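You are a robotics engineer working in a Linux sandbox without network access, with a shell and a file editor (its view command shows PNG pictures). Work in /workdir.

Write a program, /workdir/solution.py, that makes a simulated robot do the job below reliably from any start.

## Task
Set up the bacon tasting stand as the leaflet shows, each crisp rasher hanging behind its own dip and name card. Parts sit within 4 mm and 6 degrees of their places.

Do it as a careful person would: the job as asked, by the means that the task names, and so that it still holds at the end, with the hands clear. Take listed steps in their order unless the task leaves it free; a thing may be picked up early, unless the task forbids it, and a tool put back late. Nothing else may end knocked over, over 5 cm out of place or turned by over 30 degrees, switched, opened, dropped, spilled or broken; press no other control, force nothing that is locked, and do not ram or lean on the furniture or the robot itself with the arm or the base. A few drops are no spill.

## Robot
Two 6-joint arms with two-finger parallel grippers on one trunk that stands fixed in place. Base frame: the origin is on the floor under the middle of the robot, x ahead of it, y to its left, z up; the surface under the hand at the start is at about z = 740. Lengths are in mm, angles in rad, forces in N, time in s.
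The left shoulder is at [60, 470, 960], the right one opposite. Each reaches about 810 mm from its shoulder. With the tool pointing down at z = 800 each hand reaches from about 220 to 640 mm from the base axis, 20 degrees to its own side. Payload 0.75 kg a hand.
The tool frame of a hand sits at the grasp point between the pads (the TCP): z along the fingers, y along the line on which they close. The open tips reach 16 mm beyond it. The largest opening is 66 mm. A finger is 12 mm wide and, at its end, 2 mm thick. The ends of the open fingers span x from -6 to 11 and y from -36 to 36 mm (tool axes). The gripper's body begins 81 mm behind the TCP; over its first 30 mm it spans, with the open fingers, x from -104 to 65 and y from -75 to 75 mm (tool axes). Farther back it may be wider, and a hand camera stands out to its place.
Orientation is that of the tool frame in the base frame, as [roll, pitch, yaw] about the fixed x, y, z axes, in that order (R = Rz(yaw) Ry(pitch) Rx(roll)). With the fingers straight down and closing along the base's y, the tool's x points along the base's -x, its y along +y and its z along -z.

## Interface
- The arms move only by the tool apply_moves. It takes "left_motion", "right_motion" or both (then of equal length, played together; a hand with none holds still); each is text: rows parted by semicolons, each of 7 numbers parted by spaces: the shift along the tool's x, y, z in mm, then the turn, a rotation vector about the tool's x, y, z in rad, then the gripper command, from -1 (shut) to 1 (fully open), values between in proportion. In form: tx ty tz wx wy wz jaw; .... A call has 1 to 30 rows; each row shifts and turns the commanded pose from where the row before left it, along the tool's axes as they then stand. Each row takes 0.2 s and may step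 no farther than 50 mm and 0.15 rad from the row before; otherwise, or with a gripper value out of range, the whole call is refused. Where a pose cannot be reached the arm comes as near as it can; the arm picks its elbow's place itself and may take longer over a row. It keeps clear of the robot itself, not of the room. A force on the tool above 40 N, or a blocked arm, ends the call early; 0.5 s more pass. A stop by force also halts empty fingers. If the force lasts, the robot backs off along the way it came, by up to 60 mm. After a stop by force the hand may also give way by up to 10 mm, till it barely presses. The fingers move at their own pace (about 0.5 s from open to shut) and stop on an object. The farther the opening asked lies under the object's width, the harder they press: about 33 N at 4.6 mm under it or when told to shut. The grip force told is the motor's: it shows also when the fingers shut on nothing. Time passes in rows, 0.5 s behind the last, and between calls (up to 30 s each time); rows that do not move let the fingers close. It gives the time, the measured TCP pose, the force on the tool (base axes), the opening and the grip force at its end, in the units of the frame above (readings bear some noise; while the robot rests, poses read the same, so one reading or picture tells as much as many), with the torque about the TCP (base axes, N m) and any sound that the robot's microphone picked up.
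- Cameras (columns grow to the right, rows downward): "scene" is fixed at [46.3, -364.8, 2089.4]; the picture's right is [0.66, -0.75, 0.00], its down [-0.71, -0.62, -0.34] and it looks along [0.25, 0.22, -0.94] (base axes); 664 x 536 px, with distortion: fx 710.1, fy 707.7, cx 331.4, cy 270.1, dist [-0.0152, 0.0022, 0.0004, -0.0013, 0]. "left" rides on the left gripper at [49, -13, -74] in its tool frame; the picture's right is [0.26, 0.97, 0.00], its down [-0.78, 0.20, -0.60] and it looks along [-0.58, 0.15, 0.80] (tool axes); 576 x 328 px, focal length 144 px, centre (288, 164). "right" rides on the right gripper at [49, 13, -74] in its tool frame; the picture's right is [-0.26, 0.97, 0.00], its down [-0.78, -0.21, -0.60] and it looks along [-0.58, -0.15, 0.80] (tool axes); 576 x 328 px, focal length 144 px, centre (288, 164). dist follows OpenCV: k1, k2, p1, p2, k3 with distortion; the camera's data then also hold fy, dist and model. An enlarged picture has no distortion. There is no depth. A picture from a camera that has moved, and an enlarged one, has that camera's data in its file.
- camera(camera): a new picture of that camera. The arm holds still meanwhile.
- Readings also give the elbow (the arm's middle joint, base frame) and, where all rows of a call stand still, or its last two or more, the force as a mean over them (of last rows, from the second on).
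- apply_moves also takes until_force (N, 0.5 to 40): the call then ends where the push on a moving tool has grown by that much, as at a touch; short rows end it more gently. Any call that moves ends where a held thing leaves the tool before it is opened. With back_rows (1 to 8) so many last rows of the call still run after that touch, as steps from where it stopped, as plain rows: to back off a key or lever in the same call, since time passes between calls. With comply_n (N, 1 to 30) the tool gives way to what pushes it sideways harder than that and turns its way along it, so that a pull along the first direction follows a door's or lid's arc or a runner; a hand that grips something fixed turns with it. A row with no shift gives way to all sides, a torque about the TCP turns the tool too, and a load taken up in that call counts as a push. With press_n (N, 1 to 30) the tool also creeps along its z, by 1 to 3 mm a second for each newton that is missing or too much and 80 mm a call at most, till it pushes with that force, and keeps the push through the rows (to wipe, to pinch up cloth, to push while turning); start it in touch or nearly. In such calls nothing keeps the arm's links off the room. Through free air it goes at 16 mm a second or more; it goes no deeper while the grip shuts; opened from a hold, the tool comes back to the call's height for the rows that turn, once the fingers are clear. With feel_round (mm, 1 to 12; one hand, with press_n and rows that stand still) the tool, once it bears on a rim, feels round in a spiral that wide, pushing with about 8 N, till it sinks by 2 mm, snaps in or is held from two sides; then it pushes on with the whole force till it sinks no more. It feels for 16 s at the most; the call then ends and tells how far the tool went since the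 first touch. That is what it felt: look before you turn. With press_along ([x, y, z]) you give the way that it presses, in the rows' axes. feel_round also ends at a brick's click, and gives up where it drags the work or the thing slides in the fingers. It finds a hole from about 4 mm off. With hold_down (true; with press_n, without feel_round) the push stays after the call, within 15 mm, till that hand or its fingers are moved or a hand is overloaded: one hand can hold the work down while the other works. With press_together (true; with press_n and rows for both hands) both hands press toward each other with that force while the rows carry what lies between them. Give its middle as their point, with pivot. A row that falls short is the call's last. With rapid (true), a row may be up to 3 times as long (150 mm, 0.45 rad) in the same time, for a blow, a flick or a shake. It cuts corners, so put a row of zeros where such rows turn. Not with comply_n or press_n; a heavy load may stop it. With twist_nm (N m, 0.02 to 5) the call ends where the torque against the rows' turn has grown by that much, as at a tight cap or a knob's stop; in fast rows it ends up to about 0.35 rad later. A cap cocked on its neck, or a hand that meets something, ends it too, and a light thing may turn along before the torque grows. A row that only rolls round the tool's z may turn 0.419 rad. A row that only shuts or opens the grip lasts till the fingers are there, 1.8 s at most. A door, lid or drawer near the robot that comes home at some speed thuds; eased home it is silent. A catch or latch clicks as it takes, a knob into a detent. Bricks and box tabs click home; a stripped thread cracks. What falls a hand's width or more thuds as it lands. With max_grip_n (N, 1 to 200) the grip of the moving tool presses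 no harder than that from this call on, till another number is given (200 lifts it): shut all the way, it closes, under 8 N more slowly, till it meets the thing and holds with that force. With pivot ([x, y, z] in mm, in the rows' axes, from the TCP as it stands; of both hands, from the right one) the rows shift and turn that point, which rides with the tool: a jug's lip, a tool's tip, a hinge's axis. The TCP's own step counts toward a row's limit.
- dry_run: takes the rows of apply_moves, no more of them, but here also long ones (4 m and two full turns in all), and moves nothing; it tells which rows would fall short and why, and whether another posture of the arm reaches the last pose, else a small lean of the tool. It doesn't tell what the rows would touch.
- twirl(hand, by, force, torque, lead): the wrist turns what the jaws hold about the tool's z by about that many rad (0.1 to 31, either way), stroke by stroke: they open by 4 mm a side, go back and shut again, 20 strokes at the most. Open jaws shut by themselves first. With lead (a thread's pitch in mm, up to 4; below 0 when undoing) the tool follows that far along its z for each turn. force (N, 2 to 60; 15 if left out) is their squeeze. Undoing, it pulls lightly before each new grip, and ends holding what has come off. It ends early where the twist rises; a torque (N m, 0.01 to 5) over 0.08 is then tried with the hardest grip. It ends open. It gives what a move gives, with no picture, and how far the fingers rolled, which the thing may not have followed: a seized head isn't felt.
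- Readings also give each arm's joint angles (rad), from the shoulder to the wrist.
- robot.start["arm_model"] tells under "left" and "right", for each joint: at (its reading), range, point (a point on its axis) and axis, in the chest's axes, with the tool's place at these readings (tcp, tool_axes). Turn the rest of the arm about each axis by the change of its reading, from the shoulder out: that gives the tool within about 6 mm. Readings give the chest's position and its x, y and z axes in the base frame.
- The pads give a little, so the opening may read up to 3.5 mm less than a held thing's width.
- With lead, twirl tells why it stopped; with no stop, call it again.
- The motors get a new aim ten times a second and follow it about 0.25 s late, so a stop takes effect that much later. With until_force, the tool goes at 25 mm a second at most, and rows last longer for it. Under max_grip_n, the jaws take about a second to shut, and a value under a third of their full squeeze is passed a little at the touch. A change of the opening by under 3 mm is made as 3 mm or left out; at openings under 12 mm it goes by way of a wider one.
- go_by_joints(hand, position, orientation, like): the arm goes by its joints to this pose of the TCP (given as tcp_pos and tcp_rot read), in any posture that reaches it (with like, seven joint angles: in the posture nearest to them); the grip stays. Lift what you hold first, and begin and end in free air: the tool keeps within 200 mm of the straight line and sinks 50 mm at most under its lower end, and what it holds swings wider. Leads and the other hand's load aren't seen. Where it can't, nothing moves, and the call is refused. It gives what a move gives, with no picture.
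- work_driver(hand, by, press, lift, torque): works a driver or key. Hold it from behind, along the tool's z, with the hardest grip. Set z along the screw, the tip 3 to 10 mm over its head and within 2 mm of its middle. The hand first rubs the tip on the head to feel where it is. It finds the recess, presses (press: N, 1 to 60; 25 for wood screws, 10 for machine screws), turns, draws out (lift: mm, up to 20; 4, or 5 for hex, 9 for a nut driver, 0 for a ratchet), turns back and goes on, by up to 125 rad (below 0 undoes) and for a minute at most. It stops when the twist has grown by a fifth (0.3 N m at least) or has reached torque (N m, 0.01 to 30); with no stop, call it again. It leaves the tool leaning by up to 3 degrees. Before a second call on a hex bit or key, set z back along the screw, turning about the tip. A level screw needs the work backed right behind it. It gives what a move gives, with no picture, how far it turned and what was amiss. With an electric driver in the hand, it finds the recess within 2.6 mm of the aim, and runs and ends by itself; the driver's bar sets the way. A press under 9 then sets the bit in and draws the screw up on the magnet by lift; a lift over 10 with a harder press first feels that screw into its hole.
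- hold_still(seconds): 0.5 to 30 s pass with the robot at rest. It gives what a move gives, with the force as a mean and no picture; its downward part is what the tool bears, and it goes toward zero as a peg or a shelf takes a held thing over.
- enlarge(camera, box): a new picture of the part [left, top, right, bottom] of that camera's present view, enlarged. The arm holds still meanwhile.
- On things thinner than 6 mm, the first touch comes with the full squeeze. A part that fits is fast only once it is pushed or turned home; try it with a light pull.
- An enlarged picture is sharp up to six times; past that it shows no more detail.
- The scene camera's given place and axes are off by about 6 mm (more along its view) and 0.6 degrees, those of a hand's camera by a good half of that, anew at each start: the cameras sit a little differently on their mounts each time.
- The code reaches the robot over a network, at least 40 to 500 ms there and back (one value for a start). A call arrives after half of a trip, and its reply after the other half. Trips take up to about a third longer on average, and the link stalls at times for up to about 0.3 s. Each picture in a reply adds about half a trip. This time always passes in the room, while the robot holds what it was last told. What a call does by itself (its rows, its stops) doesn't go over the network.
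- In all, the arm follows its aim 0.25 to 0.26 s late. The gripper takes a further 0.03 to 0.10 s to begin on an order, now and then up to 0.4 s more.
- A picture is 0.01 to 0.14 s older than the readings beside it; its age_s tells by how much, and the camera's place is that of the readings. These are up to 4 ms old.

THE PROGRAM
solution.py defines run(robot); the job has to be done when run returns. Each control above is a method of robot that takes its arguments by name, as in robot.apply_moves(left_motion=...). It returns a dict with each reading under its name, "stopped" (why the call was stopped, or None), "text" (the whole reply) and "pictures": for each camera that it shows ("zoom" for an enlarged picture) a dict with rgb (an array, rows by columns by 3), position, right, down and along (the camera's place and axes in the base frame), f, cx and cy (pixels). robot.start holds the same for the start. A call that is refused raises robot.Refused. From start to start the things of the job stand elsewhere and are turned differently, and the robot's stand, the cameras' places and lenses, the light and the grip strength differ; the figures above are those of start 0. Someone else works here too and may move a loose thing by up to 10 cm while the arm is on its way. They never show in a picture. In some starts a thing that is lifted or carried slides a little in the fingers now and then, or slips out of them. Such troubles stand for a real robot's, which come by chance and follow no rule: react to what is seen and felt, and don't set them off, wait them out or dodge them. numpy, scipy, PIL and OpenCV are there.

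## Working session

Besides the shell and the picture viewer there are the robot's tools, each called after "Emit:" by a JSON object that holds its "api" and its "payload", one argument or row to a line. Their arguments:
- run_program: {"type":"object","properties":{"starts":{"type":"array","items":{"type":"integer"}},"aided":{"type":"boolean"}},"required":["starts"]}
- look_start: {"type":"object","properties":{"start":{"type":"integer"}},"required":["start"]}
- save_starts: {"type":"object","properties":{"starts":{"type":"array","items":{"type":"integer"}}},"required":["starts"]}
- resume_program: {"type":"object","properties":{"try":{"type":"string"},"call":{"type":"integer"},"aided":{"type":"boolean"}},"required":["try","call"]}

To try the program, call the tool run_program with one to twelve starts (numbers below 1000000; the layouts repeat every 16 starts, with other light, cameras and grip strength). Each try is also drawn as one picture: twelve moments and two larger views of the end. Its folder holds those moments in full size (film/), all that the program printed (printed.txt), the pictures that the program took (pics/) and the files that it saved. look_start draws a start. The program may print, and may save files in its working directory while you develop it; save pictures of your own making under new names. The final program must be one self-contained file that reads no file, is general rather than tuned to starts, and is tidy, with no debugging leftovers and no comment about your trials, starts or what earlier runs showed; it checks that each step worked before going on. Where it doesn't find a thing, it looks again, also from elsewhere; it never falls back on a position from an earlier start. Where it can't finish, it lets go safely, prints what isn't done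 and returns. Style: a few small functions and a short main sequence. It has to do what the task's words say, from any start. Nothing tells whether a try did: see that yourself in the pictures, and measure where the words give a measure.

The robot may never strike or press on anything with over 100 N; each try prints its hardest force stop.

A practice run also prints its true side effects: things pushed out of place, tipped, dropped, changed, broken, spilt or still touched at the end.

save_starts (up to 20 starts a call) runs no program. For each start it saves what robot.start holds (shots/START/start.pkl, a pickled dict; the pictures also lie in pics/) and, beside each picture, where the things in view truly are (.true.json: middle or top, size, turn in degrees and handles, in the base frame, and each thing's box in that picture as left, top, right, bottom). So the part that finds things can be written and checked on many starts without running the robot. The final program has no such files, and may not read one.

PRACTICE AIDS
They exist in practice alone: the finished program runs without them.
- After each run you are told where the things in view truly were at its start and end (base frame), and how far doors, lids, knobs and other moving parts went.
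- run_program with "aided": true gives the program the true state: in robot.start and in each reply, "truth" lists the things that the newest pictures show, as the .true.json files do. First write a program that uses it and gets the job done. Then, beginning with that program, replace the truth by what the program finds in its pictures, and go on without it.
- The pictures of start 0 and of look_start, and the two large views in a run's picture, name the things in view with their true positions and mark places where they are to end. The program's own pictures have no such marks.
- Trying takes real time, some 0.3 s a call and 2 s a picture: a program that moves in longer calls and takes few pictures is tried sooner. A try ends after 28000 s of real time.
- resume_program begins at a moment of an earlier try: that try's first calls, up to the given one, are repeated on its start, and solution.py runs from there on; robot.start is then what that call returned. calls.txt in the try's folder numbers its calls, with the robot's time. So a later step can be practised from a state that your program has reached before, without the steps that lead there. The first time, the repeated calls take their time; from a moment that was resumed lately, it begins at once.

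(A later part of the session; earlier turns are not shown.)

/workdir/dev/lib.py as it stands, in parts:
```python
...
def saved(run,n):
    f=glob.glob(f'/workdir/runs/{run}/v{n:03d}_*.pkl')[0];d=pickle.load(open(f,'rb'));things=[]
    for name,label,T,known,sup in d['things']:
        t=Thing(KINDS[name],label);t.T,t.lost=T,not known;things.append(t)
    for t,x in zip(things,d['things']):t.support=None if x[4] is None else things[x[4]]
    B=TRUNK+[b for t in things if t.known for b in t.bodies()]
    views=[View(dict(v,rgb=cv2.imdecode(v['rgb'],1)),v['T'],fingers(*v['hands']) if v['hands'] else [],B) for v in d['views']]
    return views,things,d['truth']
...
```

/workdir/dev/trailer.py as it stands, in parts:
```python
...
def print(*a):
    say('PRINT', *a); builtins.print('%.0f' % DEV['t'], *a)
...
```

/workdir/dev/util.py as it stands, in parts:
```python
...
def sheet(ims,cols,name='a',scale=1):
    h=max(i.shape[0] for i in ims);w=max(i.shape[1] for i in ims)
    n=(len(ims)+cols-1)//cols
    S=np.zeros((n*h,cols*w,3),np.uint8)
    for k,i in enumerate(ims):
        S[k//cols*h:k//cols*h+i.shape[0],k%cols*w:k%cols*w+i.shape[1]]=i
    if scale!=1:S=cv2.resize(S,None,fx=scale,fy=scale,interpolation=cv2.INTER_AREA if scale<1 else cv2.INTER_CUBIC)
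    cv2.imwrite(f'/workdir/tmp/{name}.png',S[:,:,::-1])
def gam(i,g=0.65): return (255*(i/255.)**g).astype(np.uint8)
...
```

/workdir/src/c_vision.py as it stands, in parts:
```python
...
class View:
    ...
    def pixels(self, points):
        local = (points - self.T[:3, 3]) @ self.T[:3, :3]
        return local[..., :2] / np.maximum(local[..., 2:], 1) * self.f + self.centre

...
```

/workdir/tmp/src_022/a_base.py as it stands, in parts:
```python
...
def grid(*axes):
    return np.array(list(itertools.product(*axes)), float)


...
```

```bash
cd /workdir && cat dev/trailer.py dev/lib.py && cat dev/t_survey.py dev/seg.sh dev/g1.py && cat build.sh && ls runs | tail -30
```

```text
# ======== development trailer
import pickle, time, builtins, traceback, os
np.set_printoptions(precision=1, suppress=True, linewidth=200)
DEV = dict(t=0, truth={}, n=0, calls=0, log=open('dev.txt', 'w'), cpu=time.process_time(), world=None)
TRUE_NAMES = {CUP: dict(maple='mustard cup', pepper='barbecue sauce cup', chilli='ketchup cup', herb='herb dip cup'),
              CARD: {f: f + ' name card' for f in COLUMNS}, RASHER: {f: 'crisp %s rasher' % f for f in COLUMNS},
              STAND: {'': 'walnut tasting stand'}, RAIL: {'': 'bacon rail'}}
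def say(*a):
    builtins.print('%6.1f #%d' % (DEV['t'], DEV['calls']), *a, file=DEV['log'], flush=True)
def print(*a):
    say('PRINT', *a); builtins.print('%.0f' % DEV['t'], *a)
def truth_of(thing):
    c = [t for t in DEV['truth'].get('all', []) if t['name'] == TRUE_NAMES.get(thing.kind, {}).get(thing.label) or (thing.kind is POST and 'post' in t['name'])]
    if not c: return ''
    mid = carry(thing.T, (thing.kind.corners[1:].min(0) + thing.kind.corners[1:].max(0)) / 2)
    t = min(c, key=lambda t: norm(mid - t['centre']))
    return 'est-true %s yaw %.1f tilt %s' % (mid - t['centre'], (yaw_of(thing.T) / DEG - t['yaw'] + 90) % 180 - 90 if thing.kind.period else 0, t.get('tilt'))
class Spy:
    def __init__(s, robot): s.r = robot; s.start = robot.start; s.Refused = robot.Refused
    def __getattr__(s, name):
        def call(**k):
            r = getattr(s.r, name)(**k); DEV['calls'] += 1
            DEV['t'] = r.get('time_s', DEV['t'])
            if r.get('truth'): DEV['truth']['all'] = r['truth']
            odd = [l for l in r['text'].split('\n') if l.split(':')[0].split('_')[0] not in ('time', 'left', 'right', 'chest position', 'chest axes')] if name == 'apply_moves' else []
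            odd = [l[:200] for l in odd if any(w in l.lower() for w in ('sound', 'short', 'stop', 'thud', 'click', 'crack', 'slip', 'left the'))]
            odd = [l for l in odd if not l.startswith('stops so far')]
            if odd or r.get('stopped'): say('REPLY', r.get('stopped'), odd)
            return r
        return call
def dev_picture(views, things, tag):
    ims = []
    for v in views:
        im = (255 * (np.clip(v.rgb, 0, 255) / 255) ** .65).astype(np.uint8); k = 1.5 if im.shape[1] < 700 else 1
        im = cv2.resize(im, None, fx=k, fy=k, interpolation=cv2.INTER_CUBIC)
        for thing in things:
            E = v.edges(thing, thing.T)
            if len(E):
                u, _ = v.normals(E, thing.T); m, n, f = v.match(E, thing.T, 2)
                for a, b, c in zip(u, m, f): cv2.circle(im, tuple((((a + .5) * k - .5) * 16).astype(int)), 16, (0, 255, 0) if c and norm(a - b) < 1.2 else (255, 0, 255), -1, cv2.LINE_AA, 4)
        ims.append(im)
    DEV['n'] += 1; name = 'v%03d_%s' % (DEV['n'], tag.replace('the ', '').replace(' ', '_'))
    cv2.imwrite(name + '.jpg', np.hstack(ims)[:, :, ::-1], [1, 85])
    w = DEV['world']
    pickle.dump(dict(views=[dict(rgb=cv2.imencode('.png', v.raw)[1], f=v.f, cx=v.centre[0] + .5, cy=v.centre[1] + .5, T=v.T, hands=getattr(v, 'handpose', None)) for v in views],
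                     things=[(t.kind.name, t.label, t.T, t.known, w.things.index(t.support) if t.support else None) for t in w.things], truth=DEV['truth'].get('all')), open(name + '.pkl', 'wb'))
    return name
_init = View.__init__
def _view_init(s, picture, *a, **k): _init(s, picture, *a, **k); s.raw = picture['rgb']
View.__init__ = _view_init
_look = World.look
def _wlook(s, arm, *a):
    v = _look(s, arm, *a); v.handpose = (arm.tool, arm.gap); DEV['views'] = (DEV.get('views', []) + [v])[-2:]; return v
World.look = _wlook
_fit = fit
def fit(views, thing, T, doubt, reach, about=None):
    r = _fit(views, thing, T, doubt, reach, about); share, U = r.share, r.T
    if DEV.get('verbose') and DEV.get('lastfit') != (thing, tuple(doubt), DEV['calls']):
        DEV['lastfit'] = (thing, tuple(doubt), DEV['calls'])
        ref = T if about is None else about; d = inv(ref) @ U @ inv(T) @ ref
        say('     fit %s %.2f' % (thing, share), d[:3, 3], rotvec(d[:3, :3]) / DEG)
    return r
def traced(name, before=None, after=None, verbose=False):
    f = globals()[name]
    def g(*a, **k):
        if before: before(*a)
        old = DEV.get('verbose'); DEV['verbose'] = verbose or old; r = None
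        try:
            r = f(*a, **k); return r
        finally:
            DEV['verbose'] = old
            if after:
                try: after(r, *a)
                except Exception: say(traceback.format_exc())
    globals()[name] = g
def off(w, part):
    d = inv(w.stand.T @ part.goal) @ part.T; return 'off %s lean %.1f' % (d[:3, 3], lean_of(d) / DEG)
def desc(s): return '%s corner %.0f tilt %.0f lean %.0f slope %.1f cost %.1f at %s on %s' % (s.arm.side, s.corner, np.arccos(-s.grasp[2, 2]) / DEG, lean_of(s.posture) / DEG, norm(s.way[:2]) / s.way[2], s.cost, s.place[:3, 3], s.support)
traced('inspect', None, lambda r, w, arm, p, t: say('  inspect', p, dev_picture(DEV['views'], [p] + [p.support] * bool(p.support), 'inspect ' + str(p)), truth_of(p), off(w, p)), True)
def _hold_before(arm, views): DEV['held'] = arm.load
traced('check_hold', _hold_before, lambda r, arm, views: say('  hold gap %.1f' % arm.gap, truth_of(DEV['held'])), True)
def _confirm_after(r, w, views, thing, near):
    load = [a.load for a in w.arms if a.load]
    if load and thing.kind is not load[0].kind: say('  aim', truth_of(thing), dev_picture(views, load + [thing], 'aim ' + str(load[0])))
traced('confirm', None, _confirm_after, True)
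traced('insert', None, lambda r, w, s, nudge: say('  insert', r, nudge, s.arm.load and (s.arm.miss(s.tool, s.arm.held[:3, 3]), 'gap', s.arm.gap)))
def true_off(w, part):
    all = DEV['truth'].get('all', []); st = [t for t in all if 'stand' in t['name']]
    c = [t for t in all if t['name'] == TRUE_NAMES.get(part.kind, {}).get(part.label) or (part.kind is POST and 'post' in t['name'])]
    if not c or not st: return ''
    mid = (part.kind.corners[1:].min(0) + part.kind.corners[1:].max(0)) / 2; t = min(c, key=lambda t: norm(carry(part.T, mid) - t['centre']))
    R = w.stand.T[:3, :3]; posts = [np.array(t['centre']) for t in all if 'post' in t['name']]
    if len(posts) == 2 and abs(norm(posts[0] - posts[1]) - 336) < 4:
        d = posts[0] - posts[1]; d = d * np.sign(d @ R[:, 0]); R = rz(np.arctan2(d[1], d[0]))
    return 'true %s/%s' % (R.T @ (np.array(t['centre']) - st[0]['centre']) + [0, 0, 18] - carry(part.goal, mid), t['tilt'])
_zoom = World.zoom
def _wzoom(s, points):
    v = _zoom(s, points); DEV['views'] = (DEV.get('views', []) + [v])[-2:]; return v
World.zoom = _wzoom
def _review_after(r, w, parts, within):
    say('REVIEW', dev_picture(DEV['views'], parts + [w.stand], 'review'), 'amiss', [str(p) for p in r or []], 'stand', untwist(inv(w.stand.home) @ w.stand.T)[3:],
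        *['\n      %s %s %s' % (p, off(w, p), true_off(w, p)) for p in parts if p.kind in ALOFT or p.kind is parts[-1].kind or p in (r or [])])
traced('review', None, _review_after, True)
traced('adjust', lambda w, p, s: (say('ADJUST', p, off(w, p)), builtins.print('%.0f adjust' % DEV['t'], p)))
traced('take', lambda p, s: say('TAKE', p, desc(s), 'cpu %.0f' % time.process_time()))
traced('put', lambda w, p, s: say('PUT', p, desc(s)))
traced('survey', None, lambda r, w, v, things: say('SURVEY', dev_picture([v], [t for t in things if t.known], 'survey'), 'lost', [str(t) for t in things if not t.known], *['\n      %s %s' % (t, truth_of(t)) for t in things if t.known and t.kind in (STAND, RAIL, CUP)]))
traced('calibrate', None, lambda r, w: say('CALIBRATED', *[(a.zeros / DEG, rotvec((inv(a.given_mount) @ a.mount)[:3, :3]) / DEG, (inv(a.given_mount) @ a.mount)[:3, 3], untwist(inv(at(*a.shoulder)) @ a.footing) / np.repeat([DEG, 1], 3)) for a in w.arms], truth_of(w.stand)))
_sighting = sighting
DEV['sight'] = []
def sighting(views, thing, T, predict):
    f = _fit(views, thing, T, *(((1, 1, 1, 5, 5, 5), 1.5) if thing is GRIPPER else (LOOSE, 4))); old = thing.T; thing.T = f.T; d = inv(old) @ f.T
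    say('  cal %s %.2f' % (thing, f.share), d[:3, 3], rotvec(d[:3, :3]) / DEG, 'cam', views[0].T[:3, 3], 'f', [round(v.f) for v in views], dev_picture(views, [thing], 'cal') if DEV.get('calpics') else ''); thing.T = old
    DEV['sight'].append((thing.kind.name, f.share, inv(views[0].T) @ f.T, f.certainty, [(a.q, a.given_mount) for a in DEV['world'].arms], views[0].T))
    return _sighting(views, thing, T, predict)
DEV['servo'] = []
_follow = Arm.follow
def _afollow(s, poses, learn=True):
    rec = dict(side=s.side, t=DEV['t'], start=s.q.copy(), want=s.angles_at(poses[-1]), play=s.play, load=str(s.load), learn=learn, n=len(poses), before=s.command)
    _follow(s, poses, learn); rec.update(q=s.q.copy(), cmd=s.command, aim=s.aim, way=s.way); DEV['servo'].append(rec)
Arm.follow = _afollow
_move = Arm.move
def _amove(s, T, *a, **k):
    try: _move(s, T, *a, **k)
    finally: say('       move z %.0f miss' % T[2, 3], s.miss(T, s.held[:3, 3] if s.load else TIP), rotvec(s.tool[:3, :3] @ T[:3, :3].T) / DEG, 'strain %.2f' % s.strain(T))
Arm.move = _amove
_winit = World.__init__
def _world_init(s, robot): _winit(s, robot); DEV['world'] = s
World.__init__ = _world_init
_run = run
def run(robot):
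    try: _run(Spy(robot))
    except Exception as e: print(repr(e) if 'enough' in repr(e) else traceback.format_exc()[-700:])
    pickle.dump(dict(servo=DEV['servo'], sight=DEV['sight'], truth=DEV['truth'].get('all')), open('log.pkl', 'wb'))
    say('END cpu %.0f' % time.process_time())
# the program's parts, for offline work
import glob,time
from util import *
exec(''.join(open(f).read() for f in sorted(glob.glob('/workdir/src/[a-z]_*.py'))))
def overlay(view,thing,T,im=None,reach=2):
    im=gam(np.clip(view.rgb,0,255)) if im is None else im
    E=view.edges(thing,T)
    if len(E):
        u,_=view.normals(E,T);m,n,f=view.match(E,T,reach)
        for a,b,c in zip(u,m,f):cv2.circle(im,tuple((a*16).astype(int)),14,(0,255,0) if c and norm(a-b)<1.2 else (255,0,255),-1,cv2.LINE_AA,4)
    return im
def crop(view,thing,T,size=(400,300),reach=2,label=''):
    E=np.vstack(thing.kind.edges(carry(inv(T),view.T[:3,3])));u=view.pixels(carry(T,E[:,:3]));u=np.clip(u,0,view.rgb.shape[1::-1])
    c=(u.min(0)+u.max(0))/2;s=min(np.array(size)/(np.ptp(u,axis=0)*1.2+20));A=np.array([[s,0,size[0]/2-s*c[0]],[0,s,size[1]/2-s*c[1]]])
    im=cv2.warpAffine(gam(np.clip(view.rgb,0,255)),A,size,flags=cv2.INTER_CUBIC);E=view.edges(thing,T)
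    if len(E):
        u,_=view.normals(E,T);m,n,f=view.match(E,T,reach)
        for a,b,k in zip(u,m,f):cv2.circle(im,tuple(((a*s+A[:,2])*16).astype(int)),16,(0,255,0) if k and norm(a-b)<1.2 else (255,0,255),-1,cv2.LINE_AA,4)
    cv2.putText(im,label,(4,16),0,.5,(255,255,0),1,cv2.LINE_AA);return im
KINDS={k.name:k for k in (STAND,LEAFLET,RACK,HOLDER,BLOCK,CUP,CARD,POST,RAIL,RASHER)}
def saved(run,n):
    f=glob.glob(f'/workdir/runs/{run}/v{n:03d}_*.pkl')[0];d=pickle.load(open(f,'rb'));things=[]
    for name,label,T,known,sup in d['things']:
        t=Thing(KINDS[name],label);t.T,t.lost=T,not known;things.append(t)
    for t,x in zip(things,d['things']):t.support=None if x[4] is None else things[x[4]]
    B=TRUNK+[b for t in things if t.known for b in t.bodies()]
    views=[View(dict(v,rgb=cv2.imdecode(v['rgb'],1)),v['T'],fingers(*v['hands']) if v['hands'] else [],B) for v in d['views']]
    return views,things,d['truth']
def show(views,things,name='a',k=1.5):
    ims=[]
    for v in views:
        im=cv2.resize(gam(np.clip(v.rgb,0,255)),None,fx=k,fy=k,interpolation=cv2.INTER_CUBIC)
        for thing in things:
            E=v.edges(thing,thing.T)
            if len(E):
                u,_=v.normals(E,thing.T);m,n,f=v.match(E,thing.T,2)
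                for a,b,c in zip(u,m,f):cv2.circle(im,tuple((((a+.5)*k-.5)*16).astype(int)),16,(0,255,0) if c and norm(a-b)<1.2 else (255,0,255),-1,cv2.LINE_AA,4)
        ims.append(im)
    if name:sheet(ims,2,name)
    return ims
from s4 import *
import sys
class Rob:
    def __init__(s,k):s.start=pickle.load(open(f'../shots/{k}/start.pkl','rb'))
for k in M:
    if str(k) not in sys.argv[1:]:continue
    w=World(Rob(k));rng=np.random.default_rng(k);v=View(M[k][0],at(*rng.normal(0,1.5,3))@M[k][1]);t0=time.time();survey(w,v,w.things);t1=time.time()-t0
    L=truth_things(k);msg=''
    for t in w.things:
        if not t.known:msg+=' MISSING '+str(t);continue
        c=[norm((t.T-u.T)[:3,3]) for u in L if u.kind is t.kind and (u.label==t.label or t.kind is POST)]
        if c and min(c)>6:msg+=' %s off %.0f'%(t,min(c))
    v.bodies=Bodies(w.bodies())
    print(k,'%.1fs'%t1,msg,'gone:',[str(t) for t in w.things if t.known and not t.support and gone(v,t)],'discord %.2f'%max(discord(v,t,t.T) for t in w.things if t.known),flush=True)
    pickle.dump(w.fixtures[1].T,open('../tmp/leaf%d.pkl'%k,'wb'))
    sheet([crop(v,t,t.T,(300,300),label=str(t)[4:]) for t in w.things[2:5]+w.steps[1]+w.steps[4][:2] if t.known],9,'s%d'%k)
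#!/bin/bash
# seg.sh run from to [pattern to drop]
awk -v a=$2 -v b=$3 '$1+0>=a && $1+0<=b' /workdir/runs/$1/dev.txt | grep -Ev "${4:-zzzz}" | sed 's/the //g; s/est-true/e-t/; s/  */ /g; s/\[ /[/g' | cut -c1-190
import sys,cv2,glob,numpy as np
from util import *
ims=[]
for spec in sys.argv[1:]:
    run,n=spec.split(':');ims.append(cv2.imread(glob.glob(f'/workdir/runs/{run}/v{int(n):03d}_*.jpg')[0])[:,:,::-1])
sheet(ims,1)
#!/bin/bash
cd /workdir; cat src/[a-z]_*.py > solution.py
[ "$1" = dev ] && cat dev/trailer.py >> solution.py
[ -n "$2" ] && cat "$2" >> solution.py
python -m py_compile solution.py && wc -l solution.py
019_start0
019_start5
020_start0
020_start1
020_start10
020_start3
020_start5
020_start8
021_start0
021_start1
021_start3
022_start0
022_start1
022_start10
022_start11
022_start13
022_start2
022_start3
022_start4
022_start5
022_start6
022_start7
022_start8
023_start2
023_start8
024_start8
025_start14
025_start15
025_start2
025_start8
```

```bash
cd /workdir && grep -l "left the tool" runs/*/dev.txt; for r in $(grep -l "left the tool" runs/*/dev.txt); do echo == $r; grep -B6 -A2 "REPLY.*left the tool" $r | sed 's/the //g; s/est-true/e-t/; s/  */ /g; s/\[ /[/g' | cut -c1-260; done; cat dev/util.py
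```

```text
runs/019_start0/dev.txt
runs/020_start8/dev.txt
runs/022_start0/dev.txt
runs/022_start10/dev.txt
runs/023_start2/dev.txt
runs/025_start8/dev.txt
== runs/019_start0/dev.txt
 739.3 #318 move z 784 miss [-1.2 -0.5 0.1] [-0.2 0.3 0.1] strain -0.29
 741.0 #319 move z 784 miss [0.1 0.2 0. ] [0.1 -0.3 -0.1] strain -0.29
 746.5 #321 move z 811 miss [-0.6 0.8 -1.4] [0. 0.1 -0. ] strain -0.30
 746.5 #322 fit chilli cup 0.91 [-0.7 0.2 -0.1] [-0. 0.1 0. ] [0.800000011920929, 0.09000000357627869]
 746.5 #322 hold gap 45.1 e-t [2.7 -1.4 3.5] yaw 0.0 tilt 1 v039_hold_chilli_cup
 746.5 #322 PUT chilli cup left tilt 36 lean 0 slope 0.0 cost 2.8 at [418.7 -125.2 750.7] on stand
 750.6 #323 REPLY stopped in row 10 (left hand): held thing left tool; commanded pose is now measured one ['stopped in row 10 (left hand): held thing left tool; commanded pose is now measured one']
 750.6 #323 PRINT left arm was stopped: stopped in row 10 (left hand): held thing left tool; commanded pose is now measured one
 750.6 #323 PUT chilli cup left tilt 36 lean 0 slope 0.0 cost 1.6 at [344.4 299.3 743. ] on None
== runs/020_start8/dev.txt
 341.7 #135 TAKE chilli cup left tilt 0 lean 0 slope 0.0 cost 0.1 at [344.5 259.3 739.6] on None cpu 68
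 359.1 #139 fit chilli cup 0.92 [-0.3 -0.5 0.3] [0. -0.3 0. ]
 359.1 #139 inspect chilli cup v027_inspect_chilli_cup e-t [8.1 -3.2 -0. ] yaw 0.0 tilt 0 off [420.6 83.7 -9.1] lean 0.4
 361.8 #140 move z 812 miss [0.9 -0.7 -0.4] [-0.3 0.1 0. ] strain -0.53
 363.9 #141 move z 777 miss [0.7 -0.2 1.1] [-0.2 0. 0. ] strain -0.43
 365.7 #142 move z 777 miss [0.8 0.5 0.1] [-0.2 -0.2 -0.1] strain -0.43
 370.5 #144 REPLY stopped in row 9 (left hand): held thing left tool; commanded pose is now measured one ['stopped in row 9 (left hand): held thing left tool; commanded pose is now measured one']
 370.5 #144 move z 806 miss [-4.2 3.7 -0. ] [0.3 0.3 -0.2] strain -0.51
 370.5 #144 PRINT left arm was stopped: stopped in row 9 (left hand): held thing left tool; commanded pose is now measured one
== runs/022_start0/dev.txt
 425.7 #174 fit pepper cup 0.93 [-1.2 0.1 1.9] [-0. -0.2 0. ]
 425.7 #174 inspect pepper cup v011_inspect_pepper_cup e-t [3.2 0.6 1.3] yaw 0.0 tilt 0 off [-422.1 -12.6 -7.4] lean 0.2
 428.1 #175 move z 812 miss [0.3 1.4 0.6] [0.1 -0.1 0.1] strain -0.36
 430.2 #176 move z 778 miss [0.4 1. -0.1] [-0. -0.1 0.4] strain -0.26
 435.2 #178 move z 807 miss [-1. 0.2 -0.8] [0. 0.2 0.2] strain -0.34
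 435.2 #178 PUT pepper cup left corner 0 tilt 20 lean 0 slope 0.0 cost 1.2 at [409.3 -45. 748.3] on stand
 438.9 #179 REPLY stopped in row 9 (left hand): held thing left tool; commanded pose is now measured one ['stopped in row 9 (left hand): held thing left tool; commanded pose is now measured one']
 438.9 #179 PRINT left arm was stopped: stopped in row 9 (left hand): held thing left tool; commanded pose is now measured one
 450.4 #186 SURVEY v012_survey lost ['pepper cup'] 
== runs/022_start10/dev.txt
 309.9 #130 fit herb cup 0.95 [-0.2 0.1 -0.7] [0.1 -0.1 0. ]
 309.9 #130 inspect herb cup v005_inspect_herb_cup e-t [1.4 -1.8 0.2] yaw 0.0 tilt 0 off [-167.8 -184.4 -8.2] lean 0.2
 311.8 #131 move z 812 miss [0.7 2.5 -0.3] [0.3 -0.2 -0.3] strain -0.50
 313.9 #132 move z 777 miss [-0.8 -1.2 0.6] [-0.4 0. 0.3] strain -0.44
 318.4 #134 move z 806 miss [-2.1 -2.2 -3.3] [-0.4 0.3 0.1] strain -0.49
 318.4 #134 PUT herb cup right corner 0 tilt 0 lean 0 slope 0.0 cost 0.0 at [481.8 -190.7 748.3] on stand
 320.6 #135 REPLY stopped in row 5 (right hand): held thing left tool; commanded pose is now measured one ['heard: thud', 'stopped in row 5 (right hand): held thing left tool; commanded pose is now measured one']
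 320.6 #135 PRINT right arm was stopped: stopped in row 5 (right hand): held thing left tool; commanded pose is now measured one
 335.2 #142 SURVEY v006_survey lost ['herb cup'] 
== runs/023_start2/dev.txt
1230.3 #506 move z 1015 miss [-8.7 7. -18. ] [-1.3 1.5 1. ] strain -0.17
1232.7 #509 fit maple rasher 0.68 [1.4 1.2 0.9] [0. 0.6 0.3]
1232.7 #509 fit maple rasher 0.54 [-2.2 -1.2 6.9] [1.6 -2. -0.8]
1232.7 #509 hold gap 17.8 e-t [-3.8 -9.4 0.9] yaw -0.1 tilt 22
1232.7 #509 fit stand 0.89 [0.1 -0.8 -0.6] [-0. -0. 0.2]
1232.7 #509 aim e-t [2. -3.8 -0.5] yaw -0.5 tilt 0 v053_aim_maple_rasher
1238.0 #510 REPLY stopped in row 15 (right hand): held thing left tool; commanded pose is now measured one ['heard: thud', 'stopped in row 15 (right hand): held thing left tool; commanded pose is now measured one']
1238.0 #510 insert None 0 None
1238.0 #510 PRINT right arm was stopped: stopped in row 15 (right hand): held thing left tool; commanded pose is now measured one
== runs/025_start8/dev.txt
 257.9 #100 inspect maple cup v003_inspect_maple_cup e-t [5.1 -4.4 0.3] yaw 0.0 tilt 0 off [569.7 -63.7 -7.7] lean 0.1
 257.9 #100 TAKE maple cup left corner 0 tilt 0 lean 0 slope 0.0 cost 0.1 at [487.8 287.5 740. ] on None cpu 74
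 260.4 #101 move z 812 miss [-0.7 1.3 -1.7] [0.2 0.4 0.1] strain -0.58
 262.6 #102 move z 777 miss [0.5 0.7 -0.3] [-0. 0. 0.1] strain -0.51
 266.8 #104 move z 806 miss [-1.3 1.8 -2.3] [0.2 0.3 -0. ] strain -0.57
 266.8 #104 PUT maple cup left corner 0 tilt 0 lean 0 slope 0.0 cost 0.0 at [320. 0. 740.] on None
 269.0 #105 REPLY stopped in row 5 (left hand): held thing left tool; commanded pose is now measured one ['stopped in row 5 (left hand): held thing left tool; commanded pose is now measured one']
 269.0 #105 PRINT left arm was stopped: stopped in row 5 (left hand): held thing left tool; commanded pose is now measured one
 280.9 #112 SURVEY v004_survey lost ['maple cup'] 
import pickle,cv2,numpy as np
np.set_printoptions(precision=2,suppress=True,linewidth=170)
def load(d): return pickle.load(open(f'/workdir/runs/{d}/log.pkl','rb'))
def sheet(ims,cols,name='a',scale=1):
    h=max(i.shape[0] for i in ims);w=max(i.shape[1] for i in ims)
    n=(len(ims)+cols-1)//cols
    S=np.zeros((n*h,cols*w,3),np.uint8)
    for k,i in enumerate(ims):
        S[k//cols*h:k//cols*h+i.shape[0],k%cols*w:k%cols*w+i.shape[1]]=i
    if scale!=1:S=cv2.resize(S,None,fx=scale,fy=scale,interpolation=cv2.INTER_AREA if scale<1 else cv2.INTER_CUBIC)
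    cv2.imwrite(f'/workdir/tmp/{name}.png',S[:,:,::-1])
def gam(i,g=0.65): return (255*(i/255.)**g).astype(np.uint8)
def proj(p,P):
    d=np.atleast_2d(P)-p['position'];z=d@p['along']
    return np.stack([d@p['right']/z*p['f']+p['cx'],d@p['down']/z*p['f']+p['cy']],1)
def ray(p,uv):
    uv=np.atleast_2d(uv).astype(float)
    return p['along']+np.outer((uv[:,0]-p['cx'])/p['f'],p['right'])+np.outer((uv[:,1]-p['cy'])/p['f'],p['down'])
def onz(p,uv,z):
    d=ray(p,uv);return p['position']+d*((z-p['position'][2])/d[:,2])[:,None]
def rect(p,c,yaw,z,xr,yr,s,grid=10):
    y=np.radians(yaw);ex=np.array([np.cos(y),np.sin(y),0]);ey=np.array([-np.sin(y),np.cos(y),0])
    X,Y=np.meshgrid(np.arange(xr[0],xr[1],1/s),np.arange(yr[1],yr[0],-1/s))
    P=np.array([c[0],c[1],z])+X.reshape(-1,1)*ex+Y.reshape(-1,1)*ey
    uv=proj(p,P).astype(np.float32).reshape(*X.shape,2)
    im=gam(cv2.remap(p['rgb'],uv[...,0],uv[...,1],cv2.INTER_CUBIC))
    if grid:
        for x in range(int(np.ceil(xr[0]/grid))*grid,xr[1],grid):
            for yy in range(int(np.ceil(yr[0]/grid))*grid,yr[1],grid):
                cv2.circle(im,(int((x-xr[0])*s),int((yr[1]-yy)*s)),1,(0,255,255) if x and yy else (255,0,255),-1)
    return im
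```

```bash
cd /workdir && ls runs/025_start8 runs/025_start8/pics | head -80; sed -n 95,115p runs/025_start8/calls.txt | cut -c1-200
```

```text
runs/025_start8:
calls.txt
dev.txt
film
film.png
log.pkl
pics
printed.txt
solution.py
v001_survey.jpg
v001_survey.pkl
v002_survey.jpg
v002_survey.pkl
v003_inspect_maple_cup.jpg
v003_inspect_maple_cup.pkl
v004_survey.jpg
v004_survey.pkl
v005_survey.jpg
v005_survey.pkl
v006_survey.jpg
v006_survey.pkl
v007_survey.jpg
v007_survey.pkl
v008_survey.jpg
v008_survey.pkl
v009_survey.jpg
v009_survey.pkl
v010_survey.jpg
v010_survey.pkl
v011_inspect_chilli_cup.jpg
v011_inspect_chilli_cup.pkl
v012_inspect_chilli_cup.jpg
v012_inspect_chilli_cup.pkl
v013_inspect_chilli_cup.jpg
v013_inspect_chilli_cup.pkl
v014_aim_chilli_cup.jpg
v014_aim_chilli_cup.pkl
v015_inspect_chilli_cup.jpg
v015_inspect_chilli_cup.pkl
v016_inspect_herb_cup.jpg
v016_inspect_herb_cup.pkl
v017_survey.jpg
v017_survey.pkl
v018_survey.jpg
v018_survey.pkl
v019_survey.jpg
v019_survey.pkl
v020_survey.jpg
v020_survey.pkl
v021_survey.jpg
v021_survey.pkl
v022_survey.jpg
v022_survey.pkl
v023_survey.jpg
v023_survey.pkl
v024_inspect_pepper_cup.jpg
v024_inspect_pepper_cup.pkl
v025_inspect_pepper_cup.jpg
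v025_inspect_pepper_cup.pkl
v026_inspect_pepper_cup.jpg
v026_inspect_pepper_cup.pkl
v027_aim_pepper_cup.jpg
v027_aim_pepper_cup.pkl
v028_inspect_pepper_cup.jpg
v028_inspect_pepper_cup.pkl
v029_survey.jpg
v029_survey.pkl
v030_survey.jpg
v030_survey.pkl
v031_survey.jpg
v031_survey.pkl
v032_survey.jpg
v032_survey.pkl
v033_survey.jpg
v033_survey.pkl
v034_survey.jpg
v034_survey.pkl
v035_survey.jpg
v035_survey.pkl
v036_inspect_herb_cup.jpg
95 240.4 s enlarge
96 240.7 s enlarge
97 253.9 s apply_moves
98 257.9 s apply_moves
99 258.1 s camera
100 258.5 s enlarge
101 260.4 s apply_moves
102 262.6 s apply_moves
103 264.3 s apply_moves
104 266.8 s apply_moves
105 269.0 s apply_moves
106 270.7 s apply_moves
107 277.6 s apply_moves
108 280.9 s apply_moves
109 281.2 s enlarge
110 281.5 s enlarge
111 281.9 s enlarge
112 282.3 s enlarge
113 290.8 s apply_moves
114 291.1 s camera
115 298.7 s apply_moves
```

```bash
cd /workdir/dev && cat > c1.py <<'E'
from lib import *
ims=[]
for run,n in (('025_start8',2),('025_start8',4),('022_start0',12),('022_start10',6)):
    views,things,truth=saved(run,n)
    v=views[0]
    P=grid((200,650),(-350,480),[740]);u=v.pixels(P);a=np.clip(u.min(0),0,None).astype(int);b=u.max(0).astype(int)
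    im=gam(np.clip(v.rgb,0,255))[a[1]:b[1],a[0]:b[0]]
    ims.append(cv2.resize(im,(760,700)))
    print(run,n,[(t['name'],t['centre'],t.get('tilt'),t['yaw']) for t in truth if 'cup' in t['name']])
sheet(ims,2)
E
python c1.py
```

```text
025_start8 2 [('mustard cup', [482.0, 290.0, 758.0], 0, 129.0), ('barbecue sauce cup', [654.0, 101.0, 758.0], 0, 157.0), ('ketchup cup', [336.0, 262.0, 758.0], 0, 88.0), ('herb dip cup', [722.0, 253.0, 758.0], 0, 95.0)]
025_start8 4 [('mustard cup', [519.0, 341.0, 763.0], 91, 138.0), ('barbecue sauce cup', [654.0, 101.0, 758.0], 0, 157.0), ('ketchup cup', [336.0, 262.0, 758.0], 0, 88.0), ('herb dip cup', [722.0, 253.0, 758.0], 0, 95.0)]
022_start0 12 [('mustard cup', [435.0, 298.0, 758.0], 0, 74.0), ('barbecue sauce cup', [359.0, 364.0, 763.0], 90, -144.0), ('ketchup cup', [409.0, -126.0, 766.0], 0, 114.0), ('herb dip cup', [416.0, -205.0, 766.0], 0, -70.0)]
022_start10 6 [('mustard cup', [452.0, 319.0, 758.0], 0, -40.0), ('barbecue sauce cup', [656.0, -136.0, 758.0], 0, -6.0), ('ketchup cup', [561.0, 288.0, 758.0], 0, 43.0), ('herb dip cup', [106.0, -27.0, 158.0], 0, -89.0)]
```

View /workdir/tmp/a.png

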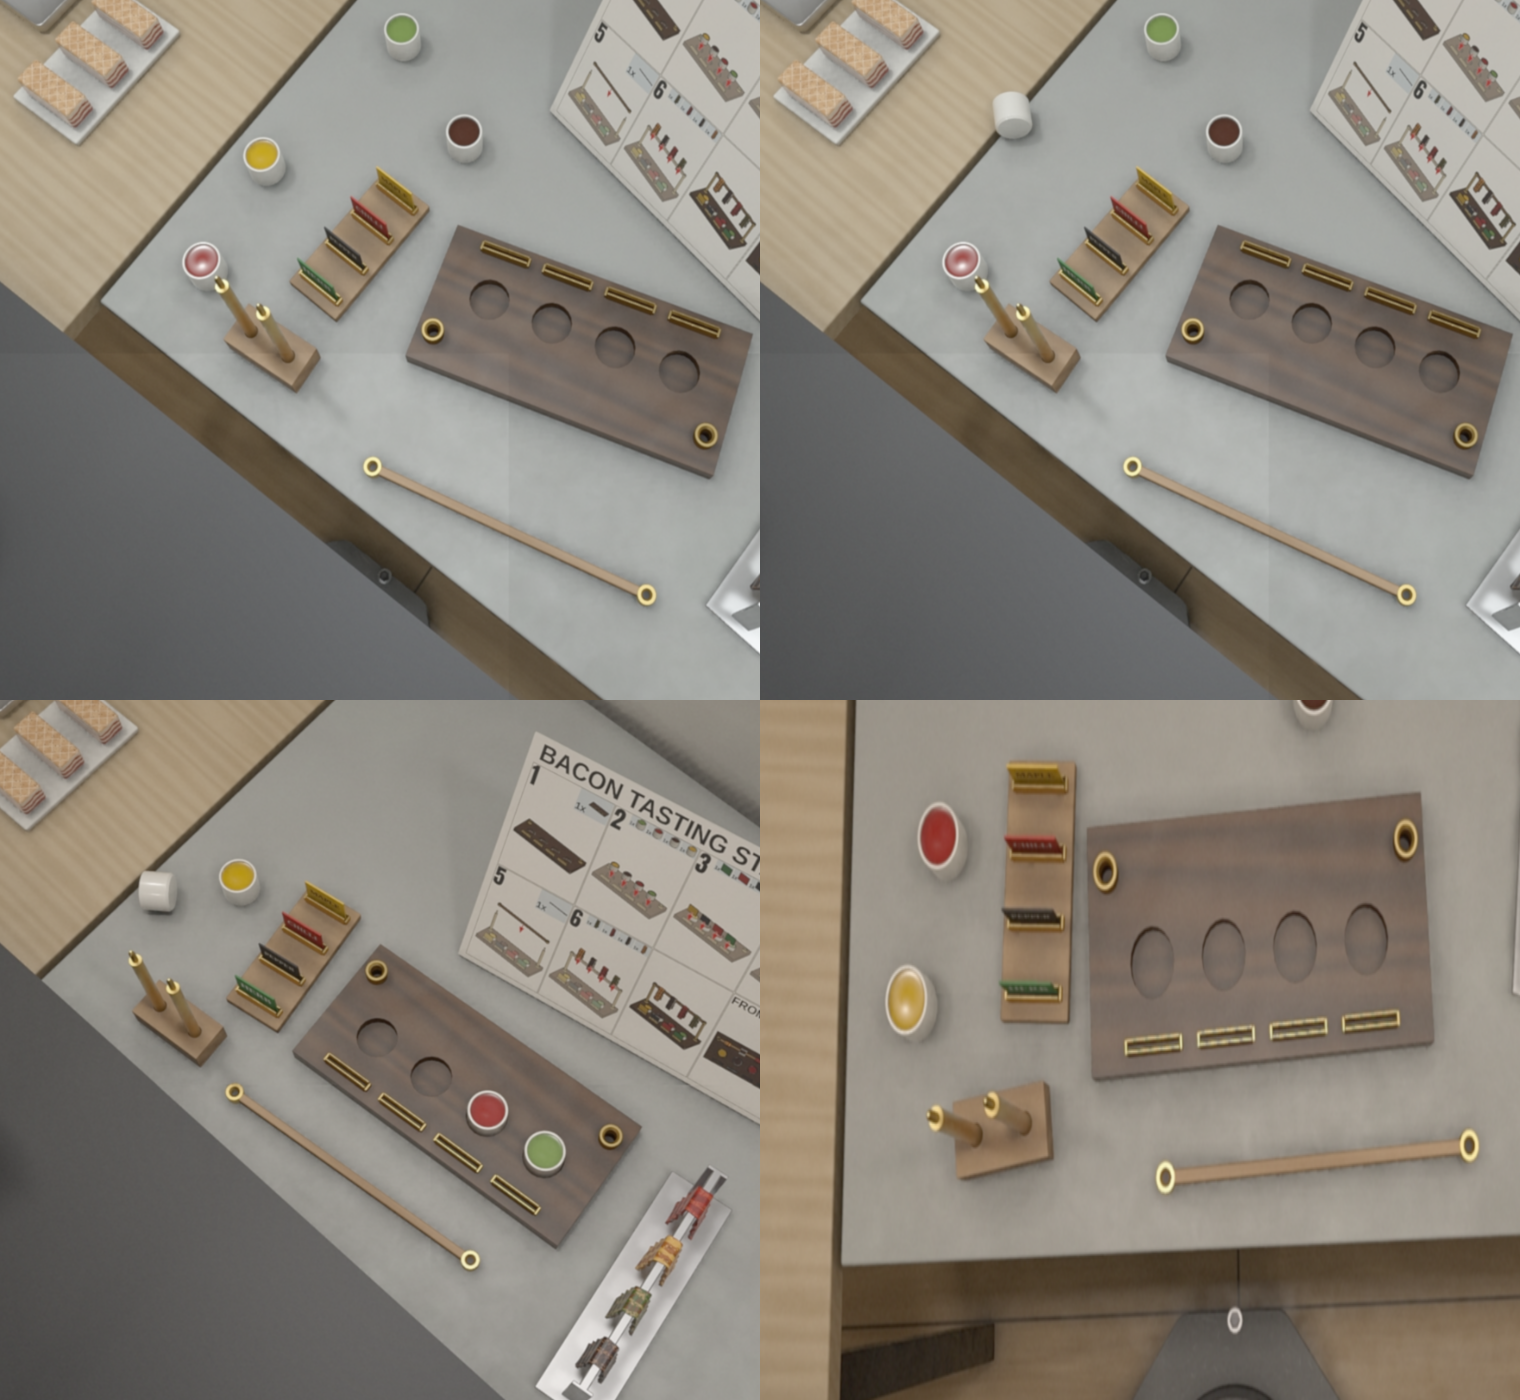

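```bash
cd /workdir && cat > solution.py <<'E'
import numpy as np
from scipy.spatial.transform import Rotation
def cup(r): return [(t['centre'],t['tilt']) for t in r.get('truth',[]) if 'mustard' in t['name']]
def show(r): print(r.get('time_s'),r['left_tcp_pos'],r['left_finger_gap'],r['left_grasp_force'],r.get('stopped'),cup(r))
def run(robot):
    r=robot.start; show(r); print(r['text'][:1500])
    for i in range(3):
        r=robot.hold_still(seconds=0.5); show(r); print(cup(robot.camera(camera='scene')))
E
```

```text
(no output)
```

Emit:
{"api": "resume_program", "payload": {
  "try": "025_start8",
  "call": 105,
  "aided": true
}}

```text
start 8: the program ran to its end; ended at 274 s after 6 calls; force stops 0; side effects: none; picture: runs/026_start8/film.png
truly, at the start (base frame, mm): walnut tasting stand middle [523.0, -165.0, 758.0], turned 105.0 degrees; brass post middle [308.0, 160.0, 829.0], turned -86.0 degrees; brass post middle [311.0, 106.0, 829.0], turned -86.0 degrees; bacon rail middle [309.0, -210.0, 747.0], turned -78.0 degrees; crisp maple rasher middle [545.0, -489.0, 815.0], turned -5.0 degrees; mustard cup middle [482.0, 290.0, 758.0], turned 129.0 degrees; maple name card middle [543.0, 125.0, 774.0], turned -93.0 degrees; crisp pepper rasher middle [422.0, -478.0, 815.0], turned -5.0 degrees; barbecue sauce cup middle [654.0, 101.0, 758.0], turned 157.0 degrees; pepper name card middle [447.0, 130.0, 774.0], turned -93.0 degrees; crisp chilli rasher middle [607.0, -495.0, 815.0], turned -5.0 degrees; ketchup cup middle [336.0, 262.0, 758.0], turned 88.0 degrees; chilli name card middle [495.0, 128.0, 774.0], turned -93.0 degrees; crisp herb rasher middle [484.0, -484.0, 815.0], turned -5.0 degrees; herb dip cup middle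 [722.0, 253.0, 758.0], turned 95.0 degrees; herb name card middle [400.0, 132.0, 774.0], turned -93.0 degrees
truly, at the end (base frame, mm): walnut tasting stand middle [523.0, -165.0, 758.0], turned 105.0 degrees; brass post middle [308.0, 160.0, 829.0], turned -86.0 degrees; brass post middle [311.0, 106.0, 829.0], turned -86.0 degrees; bacon rail middle [309.0, -210.0, 747.0], turned -78.0 degrees; crisp maple rasher middle [545.0, -489.0, 815.0], turned -5.0 degrees; mustard cup middle [519.0, 341.0, 763.0], turned 138.0 degrees; maple name card middle [543.0, 125.0, 774.0], turned -93.0 degrees; crisp pepper rasher middle [422.0, -478.0, 815.0], turned -5.0 degrees; barbecue sauce cup middle [654.0, 101.0, 758.0], turned 157.0 degrees; pepper name card middle [447.0, 130.0, 774.0], turned -93.0 degrees; crisp chilli rasher middle [607.0, -495.0, 815.0], turned -5.0 degrees; ketchup cup middle [336.0, 262.0, 758.0], turned 88.0 degrees; chilli name card middle [495.0, 128.0, 774.0], turned -93.0 degrees; crisp herb rasher middle [484.0, -484.0, 815.0], turned -5.0 degrees; herb dip cup middle [722.0, 253.0, 758.0], turned 95.0 degrees; herb name card middle [400.0, 132.0, 774.0], turned -93.0 degrees
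269.0 [481.1, 291.8, 881.8] 0.0 23.1 stopped in row 5 (left hand): the held thing left the tool; the commanded pose is now the measured one [([519.0, 341.0, 763.0], 91)]
time_s: 269.0
left_tcp_pos: [481.1, 291.8, 881.8]
left_tcp_rot: [3.11, -0.051, 2.616]
left_force: [-7.5, 3.3, -0.1]
left_ft_torque: [-0.01, -0.12, -0.02]
left_finger_gap: 0.0
left_grasp_force: 23.1
left_joint angles: [0.417, 0.476, 0.0, 1.497, -0.04, 1.215, -0.094]
left_elbow: [234.1, 393.0, 1198.9]
right_tcp_pos: [55.2, -772.1, 1079.4]
right_tcp_rot: [-3.1, 0.016, 1.588]
right_force: [-0.5, 1.2, 0.9]
right_ft_torque: [0.02, 0.01, -0.04]
right_finger_gap: 66.0
right_grasp_force: 0.0
right_joint angles: [-1.559, -0.199, 0.0, 1.726, -0.042, 1.599, -0.009]
right_elbow: [60.1, -469.1, 1266.1]
left joints allow a turn about the tool's z of: [2.967, -3.142]
chest position: [0.1, -0.2, 959.9]
chest axes: [[1.0, 0.0, 0.0], [0.0, 1.0, 0.0], [0.0, 0.0, 1.0]]
stopped in row 5 (left hand): the held thing left the tool; the commanded pose is now the measured one
270.2 [482.5, 291.3, 881.8] 0.0 22.3 None [([519.0, 341.0, 763.0], 91)]
[([519.0, 341.0, 763.0], 91)]
271.8 [482.5, 291.3, 881.7] 0.0 22.9 None [([519.0, 341.0, 763.0], 91)]
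[([519.0, 341.0, 763.0], 91)]
273.4 [482.5, 291.3, 881.7] 0.0 22.4 None [([519.0, 341.0, 763.0], 91)]
[([519.0, 341.0, 763.0], 91)]
```

```bash
cd /workdir && cat > solution.py <<'E'
import numpy as np
def cup(r): return [(t['centre'],t['tilt']) for t in r.get('truth',[]) if 'mustard' in t['name']]
def show(r): print(r.get('time_s'),r['left_tcp_pos'],r['left_finger_gap'],r['left_grasp_force'],(r.get('stopped') or '')[:50],cup(r))
def run(robot):
    r=robot.start; show(r)
    for i in range(16):
        r=robot.apply_moves(left_motion='0 0 -6 0 0 0 -1'); show(r)
        if r['stopped']: break
    show(robot.hold_still(seconds=1))
E
```

```text
(no output)
```

Emit:
{"api": "resume_program", "payload": {
  "try": "025_start8",
  "call": 104,
  "aided": true
}}

```text
start 8: the program ran to its end; ended at 273 s after 5 calls; force stops 0; side effects: none; picture: runs/027_start8/film.png
truly, at the start (base frame, mm): walnut tasting stand middle [523.0, -165.0, 758.0], turned 105.0 degrees; brass post middle [308.0, 160.0, 829.0], turned -86.0 degrees; brass post middle [311.0, 106.0, 829.0], turned -86.0 degrees; bacon rail middle [309.0, -210.0, 747.0], turned -78.0 degrees; crisp maple rasher middle [545.0, -489.0, 815.0], turned -5.0 degrees; mustard cup middle [482.0, 290.0, 758.0], turned 129.0 degrees; maple name card middle [543.0, 125.0, 774.0], turned -93.0 degrees; crisp pepper rasher middle [422.0, -478.0, 815.0], turned -5.0 degrees; barbecue sauce cup middle [654.0, 101.0, 758.0], turned 157.0 degrees; pepper name card middle [447.0, 130.0, 774.0], turned -93.0 degrees; crisp chilli rasher middle [607.0, -495.0, 815.0], turned -5.0 degrees; ketchup cup middle [336.0, 262.0, 758.0], turned 88.0 degrees; chilli name card middle [495.0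, 128.0, 774.0], turned -93.0 degrees; crisp herb rasher middle [484.0, -484.0, 815.0], turned -5.0 degrees; herb dip cup middle [722.0, 253.0, 758.0], turned 95.0 degrees; herb name card middle [400.0, 132.0, 774.0], turned -93.0 degrees
truly, at the end (base frame, mm): walnut tasting stand middle [523.0, -165.0, 758.0], turned 105.0 degrees; brass post middle [308.0, 160.0, 829.0], turned -86.0 degrees; brass post middle [311.0, 106.0, 829.0], turned -86.0 degrees; bacon rail middle [309.0, -210.0, 747.0], turned -78.0 degrees; crisp maple rasher middle [545.0, -489.0, 815.0], turned -5.0 degrees; mustard cup middle [470.0, 280.0, 758.0], turned 117.0 degrees; maple name card middle [543.0, 125.0, 774.0], turned -93.0 degrees; crisp pepper rasher middle [422.0, -478.0, 815.0], turned -5.0 degrees; barbecue sauce cup middle [654.0, 101.0, 758.0], turned 157.0 degrees; pepper name card middle [447.0, 130.0, 774.0], turned -93.0 degrees; crisp chilli rasher middle [607.0, -495.0, 815.0], turned -5.0 degrees; ketchup cup middle [336.0, 262.0, 758.0], turned 88.0 degrees; chilli name card middle [495.0, 128.0, 774.0], turned -93.0 degrees; crisp herb rasher middle [484.0, -484.0, 815.0], turned -5.0 degrees; herb dip cup middle [722.0, 253.0, 758.0], turned 95.0 degrees; herb name card middle [400.0, 132.0, 774.0], turned -93.0 degrees
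266.8 [483.8, 293.2, 804.4] 44.9 29.4  [([480.0, 292.0, 785.0], 1)]
267.8 [481.7, 294.2, 804.6] 44.9 29.1  [([478.0, 293.0, 785.0], 1)]
268.7 [481.1, 294.2, 808.5] 44.9 28.7  [([477.0, 293.0, 789.0], 1)]
269.6 [481.3, 294.0, 814.0] 45.6 0.7  [([477.0, 293.0, 794.0], 1)]
270.8 [482.1, 293.8, 817.9] 0.0 22.8 stopped in row 1 (left hand): the held thing left  [([470.0, 280.0, 758.0], 0)]
272.5 [482.3, 293.7, 818.0] 0.0 22.4  [([470.0, 280.0, 758.0], 0)]
```

```bash
cd /workdir && cat > solution.py <<'E'
import numpy as np
from scipy.spatial.transform import Rotation
def cup(r): return [(t['centre'],t['tilt']) for t in r.get('truth',[]) if 'mustard' in t['name']]
def show(r): print(r.get('time_s'),r['left_tcp_pos'],r['left_finger_gap'],r['left_grasp_force'],(r.get('stopped') or '')[:50],cup(r))
def rows(r,d,n):
    v=Rotation.from_euler('xyz',r['left_tcp_rot']).as_matrix().T@d
    return ['%.2f %.2f %.2f 0 0 0 -1'%tuple(v)]*n
def run(robot):
    r=robot.start; show(r)
    r=robot.apply_moves(left_motion=';'.join(rows(r,[12,-4,0],12)+rows(r,[0,0,8],12))); show(r)
    show(robot.hold_still(seconds=1))
E
```

```text
(no output)
```

Emit:
{"api": "resume_program", "payload": {
  "try": "025_start8",
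  "call": 104,
  "aided": true
}}

```text
start 8: the program ran to its end; ended at 271 s after 2 calls; force stops 0; side effects: none; picture: runs/028_start8/film.png
truly, at the start (base frame, mm): walnut tasting stand middle [523.0, -165.0, 758.0], turned 105.0 degrees; brass post middle [308.0, 160.0, 829.0], turned -86.0 degrees; brass post middle [311.0, 106.0, 829.0], turned -86.0 degrees; bacon rail middle [309.0, -210.0, 747.0], turned -78.0 degrees; crisp maple rasher middle [545.0, -489.0, 815.0], turned -5.0 degrees; mustard cup middle [482.0, 290.0, 758.0], turned 129.0 degrees; maple name card middle [543.0, 125.0, 774.0], turned -93.0 degrees; crisp pepper rasher middle [422.0, -478.0, 815.0], turned -5.0 degrees; barbecue sauce cup middle [654.0, 101.0, 758.0], turned 157.0 degrees; pepper name card middle [447.0, 130.0, 774.0], turned -93.0 degrees; crisp chilli rasher middle [607.0, -495.0, 815.0], turned -5.0 degrees; ketchup cup middle [336.0, 262.0, 758.0], turned 88.0 degrees; chilli name card middle [495.0, 128.0, 774.0], turned -93.0 degrees; crisp herb rasher middle [484.0, -484.0, 815.0], turned -5.0 degrees; herb dip cup middle [722.0, 253.0, 758.0], turned 95.0 degrees; herb name card middle [400.0, 132.0, 774.0], turned -93.0 degrees
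truly, at the end (base frame, mm): walnut tasting stand middle [523.0, -165.0, 758.0], turned 105.0 degrees; brass post middle [308.0, 160.0, 829.0], turned -86.0 degrees; brass post middle [311.0, 106.0, 829.0], turned -86.0 degrees; bacon rail middle [309.0, -210.0, 747.0], turned -78.0 degrees; crisp maple rasher middle [545.0, -489.0, 815.0], turned -5.0 degrees; mustard cup middle [505.0, 266.0, 758.0], turned 122.0 degrees; maple name card middle [543.0, 125.0, 774.0], turned -93.0 degrees; crisp pepper rasher middle [422.0, -478.0, 815.0], turned -5.0 degrees; barbecue sauce cup middle [654.0, 101.0, 758.0], turned 157.0 degrees; pepper name card middle [447.0, 130.0, 774.0], turned -93.0 degrees; crisp chilli rasher middle [607.0, -495.0, 815.0], turned -5.0 degrees; ketchup cup middle [336.0, 262.0, 758.0], turned 88.0 degrees; chilli name card middle [495.0, 128.0, 774.0], turned -93.0 degrees; crisp herb rasher middle [484.0, -484.0, 815.0], turned -5.0 degrees; herb dip cup middle [722.0, 253.0, 758.0], turned 95.0 degrees; herb name card middle [400.0, 132.0, 774.0], turned -93.0 degrees
266.8 [483.8, 293.2, 804.4] 44.9 29.4  [([480.0, 292.0, 785.0], 1)]
269.2 [547.4, 267.6, 811.3] 0.0 22.8 stopped in row 6 (left hand): the held thing left  [([505.0, 266.0, 758.0], 0)]
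270.9 [547.9, 267.3, 811.1] 0.0 23.0  [([505.0, 266.0, 758.0], 0)]
```

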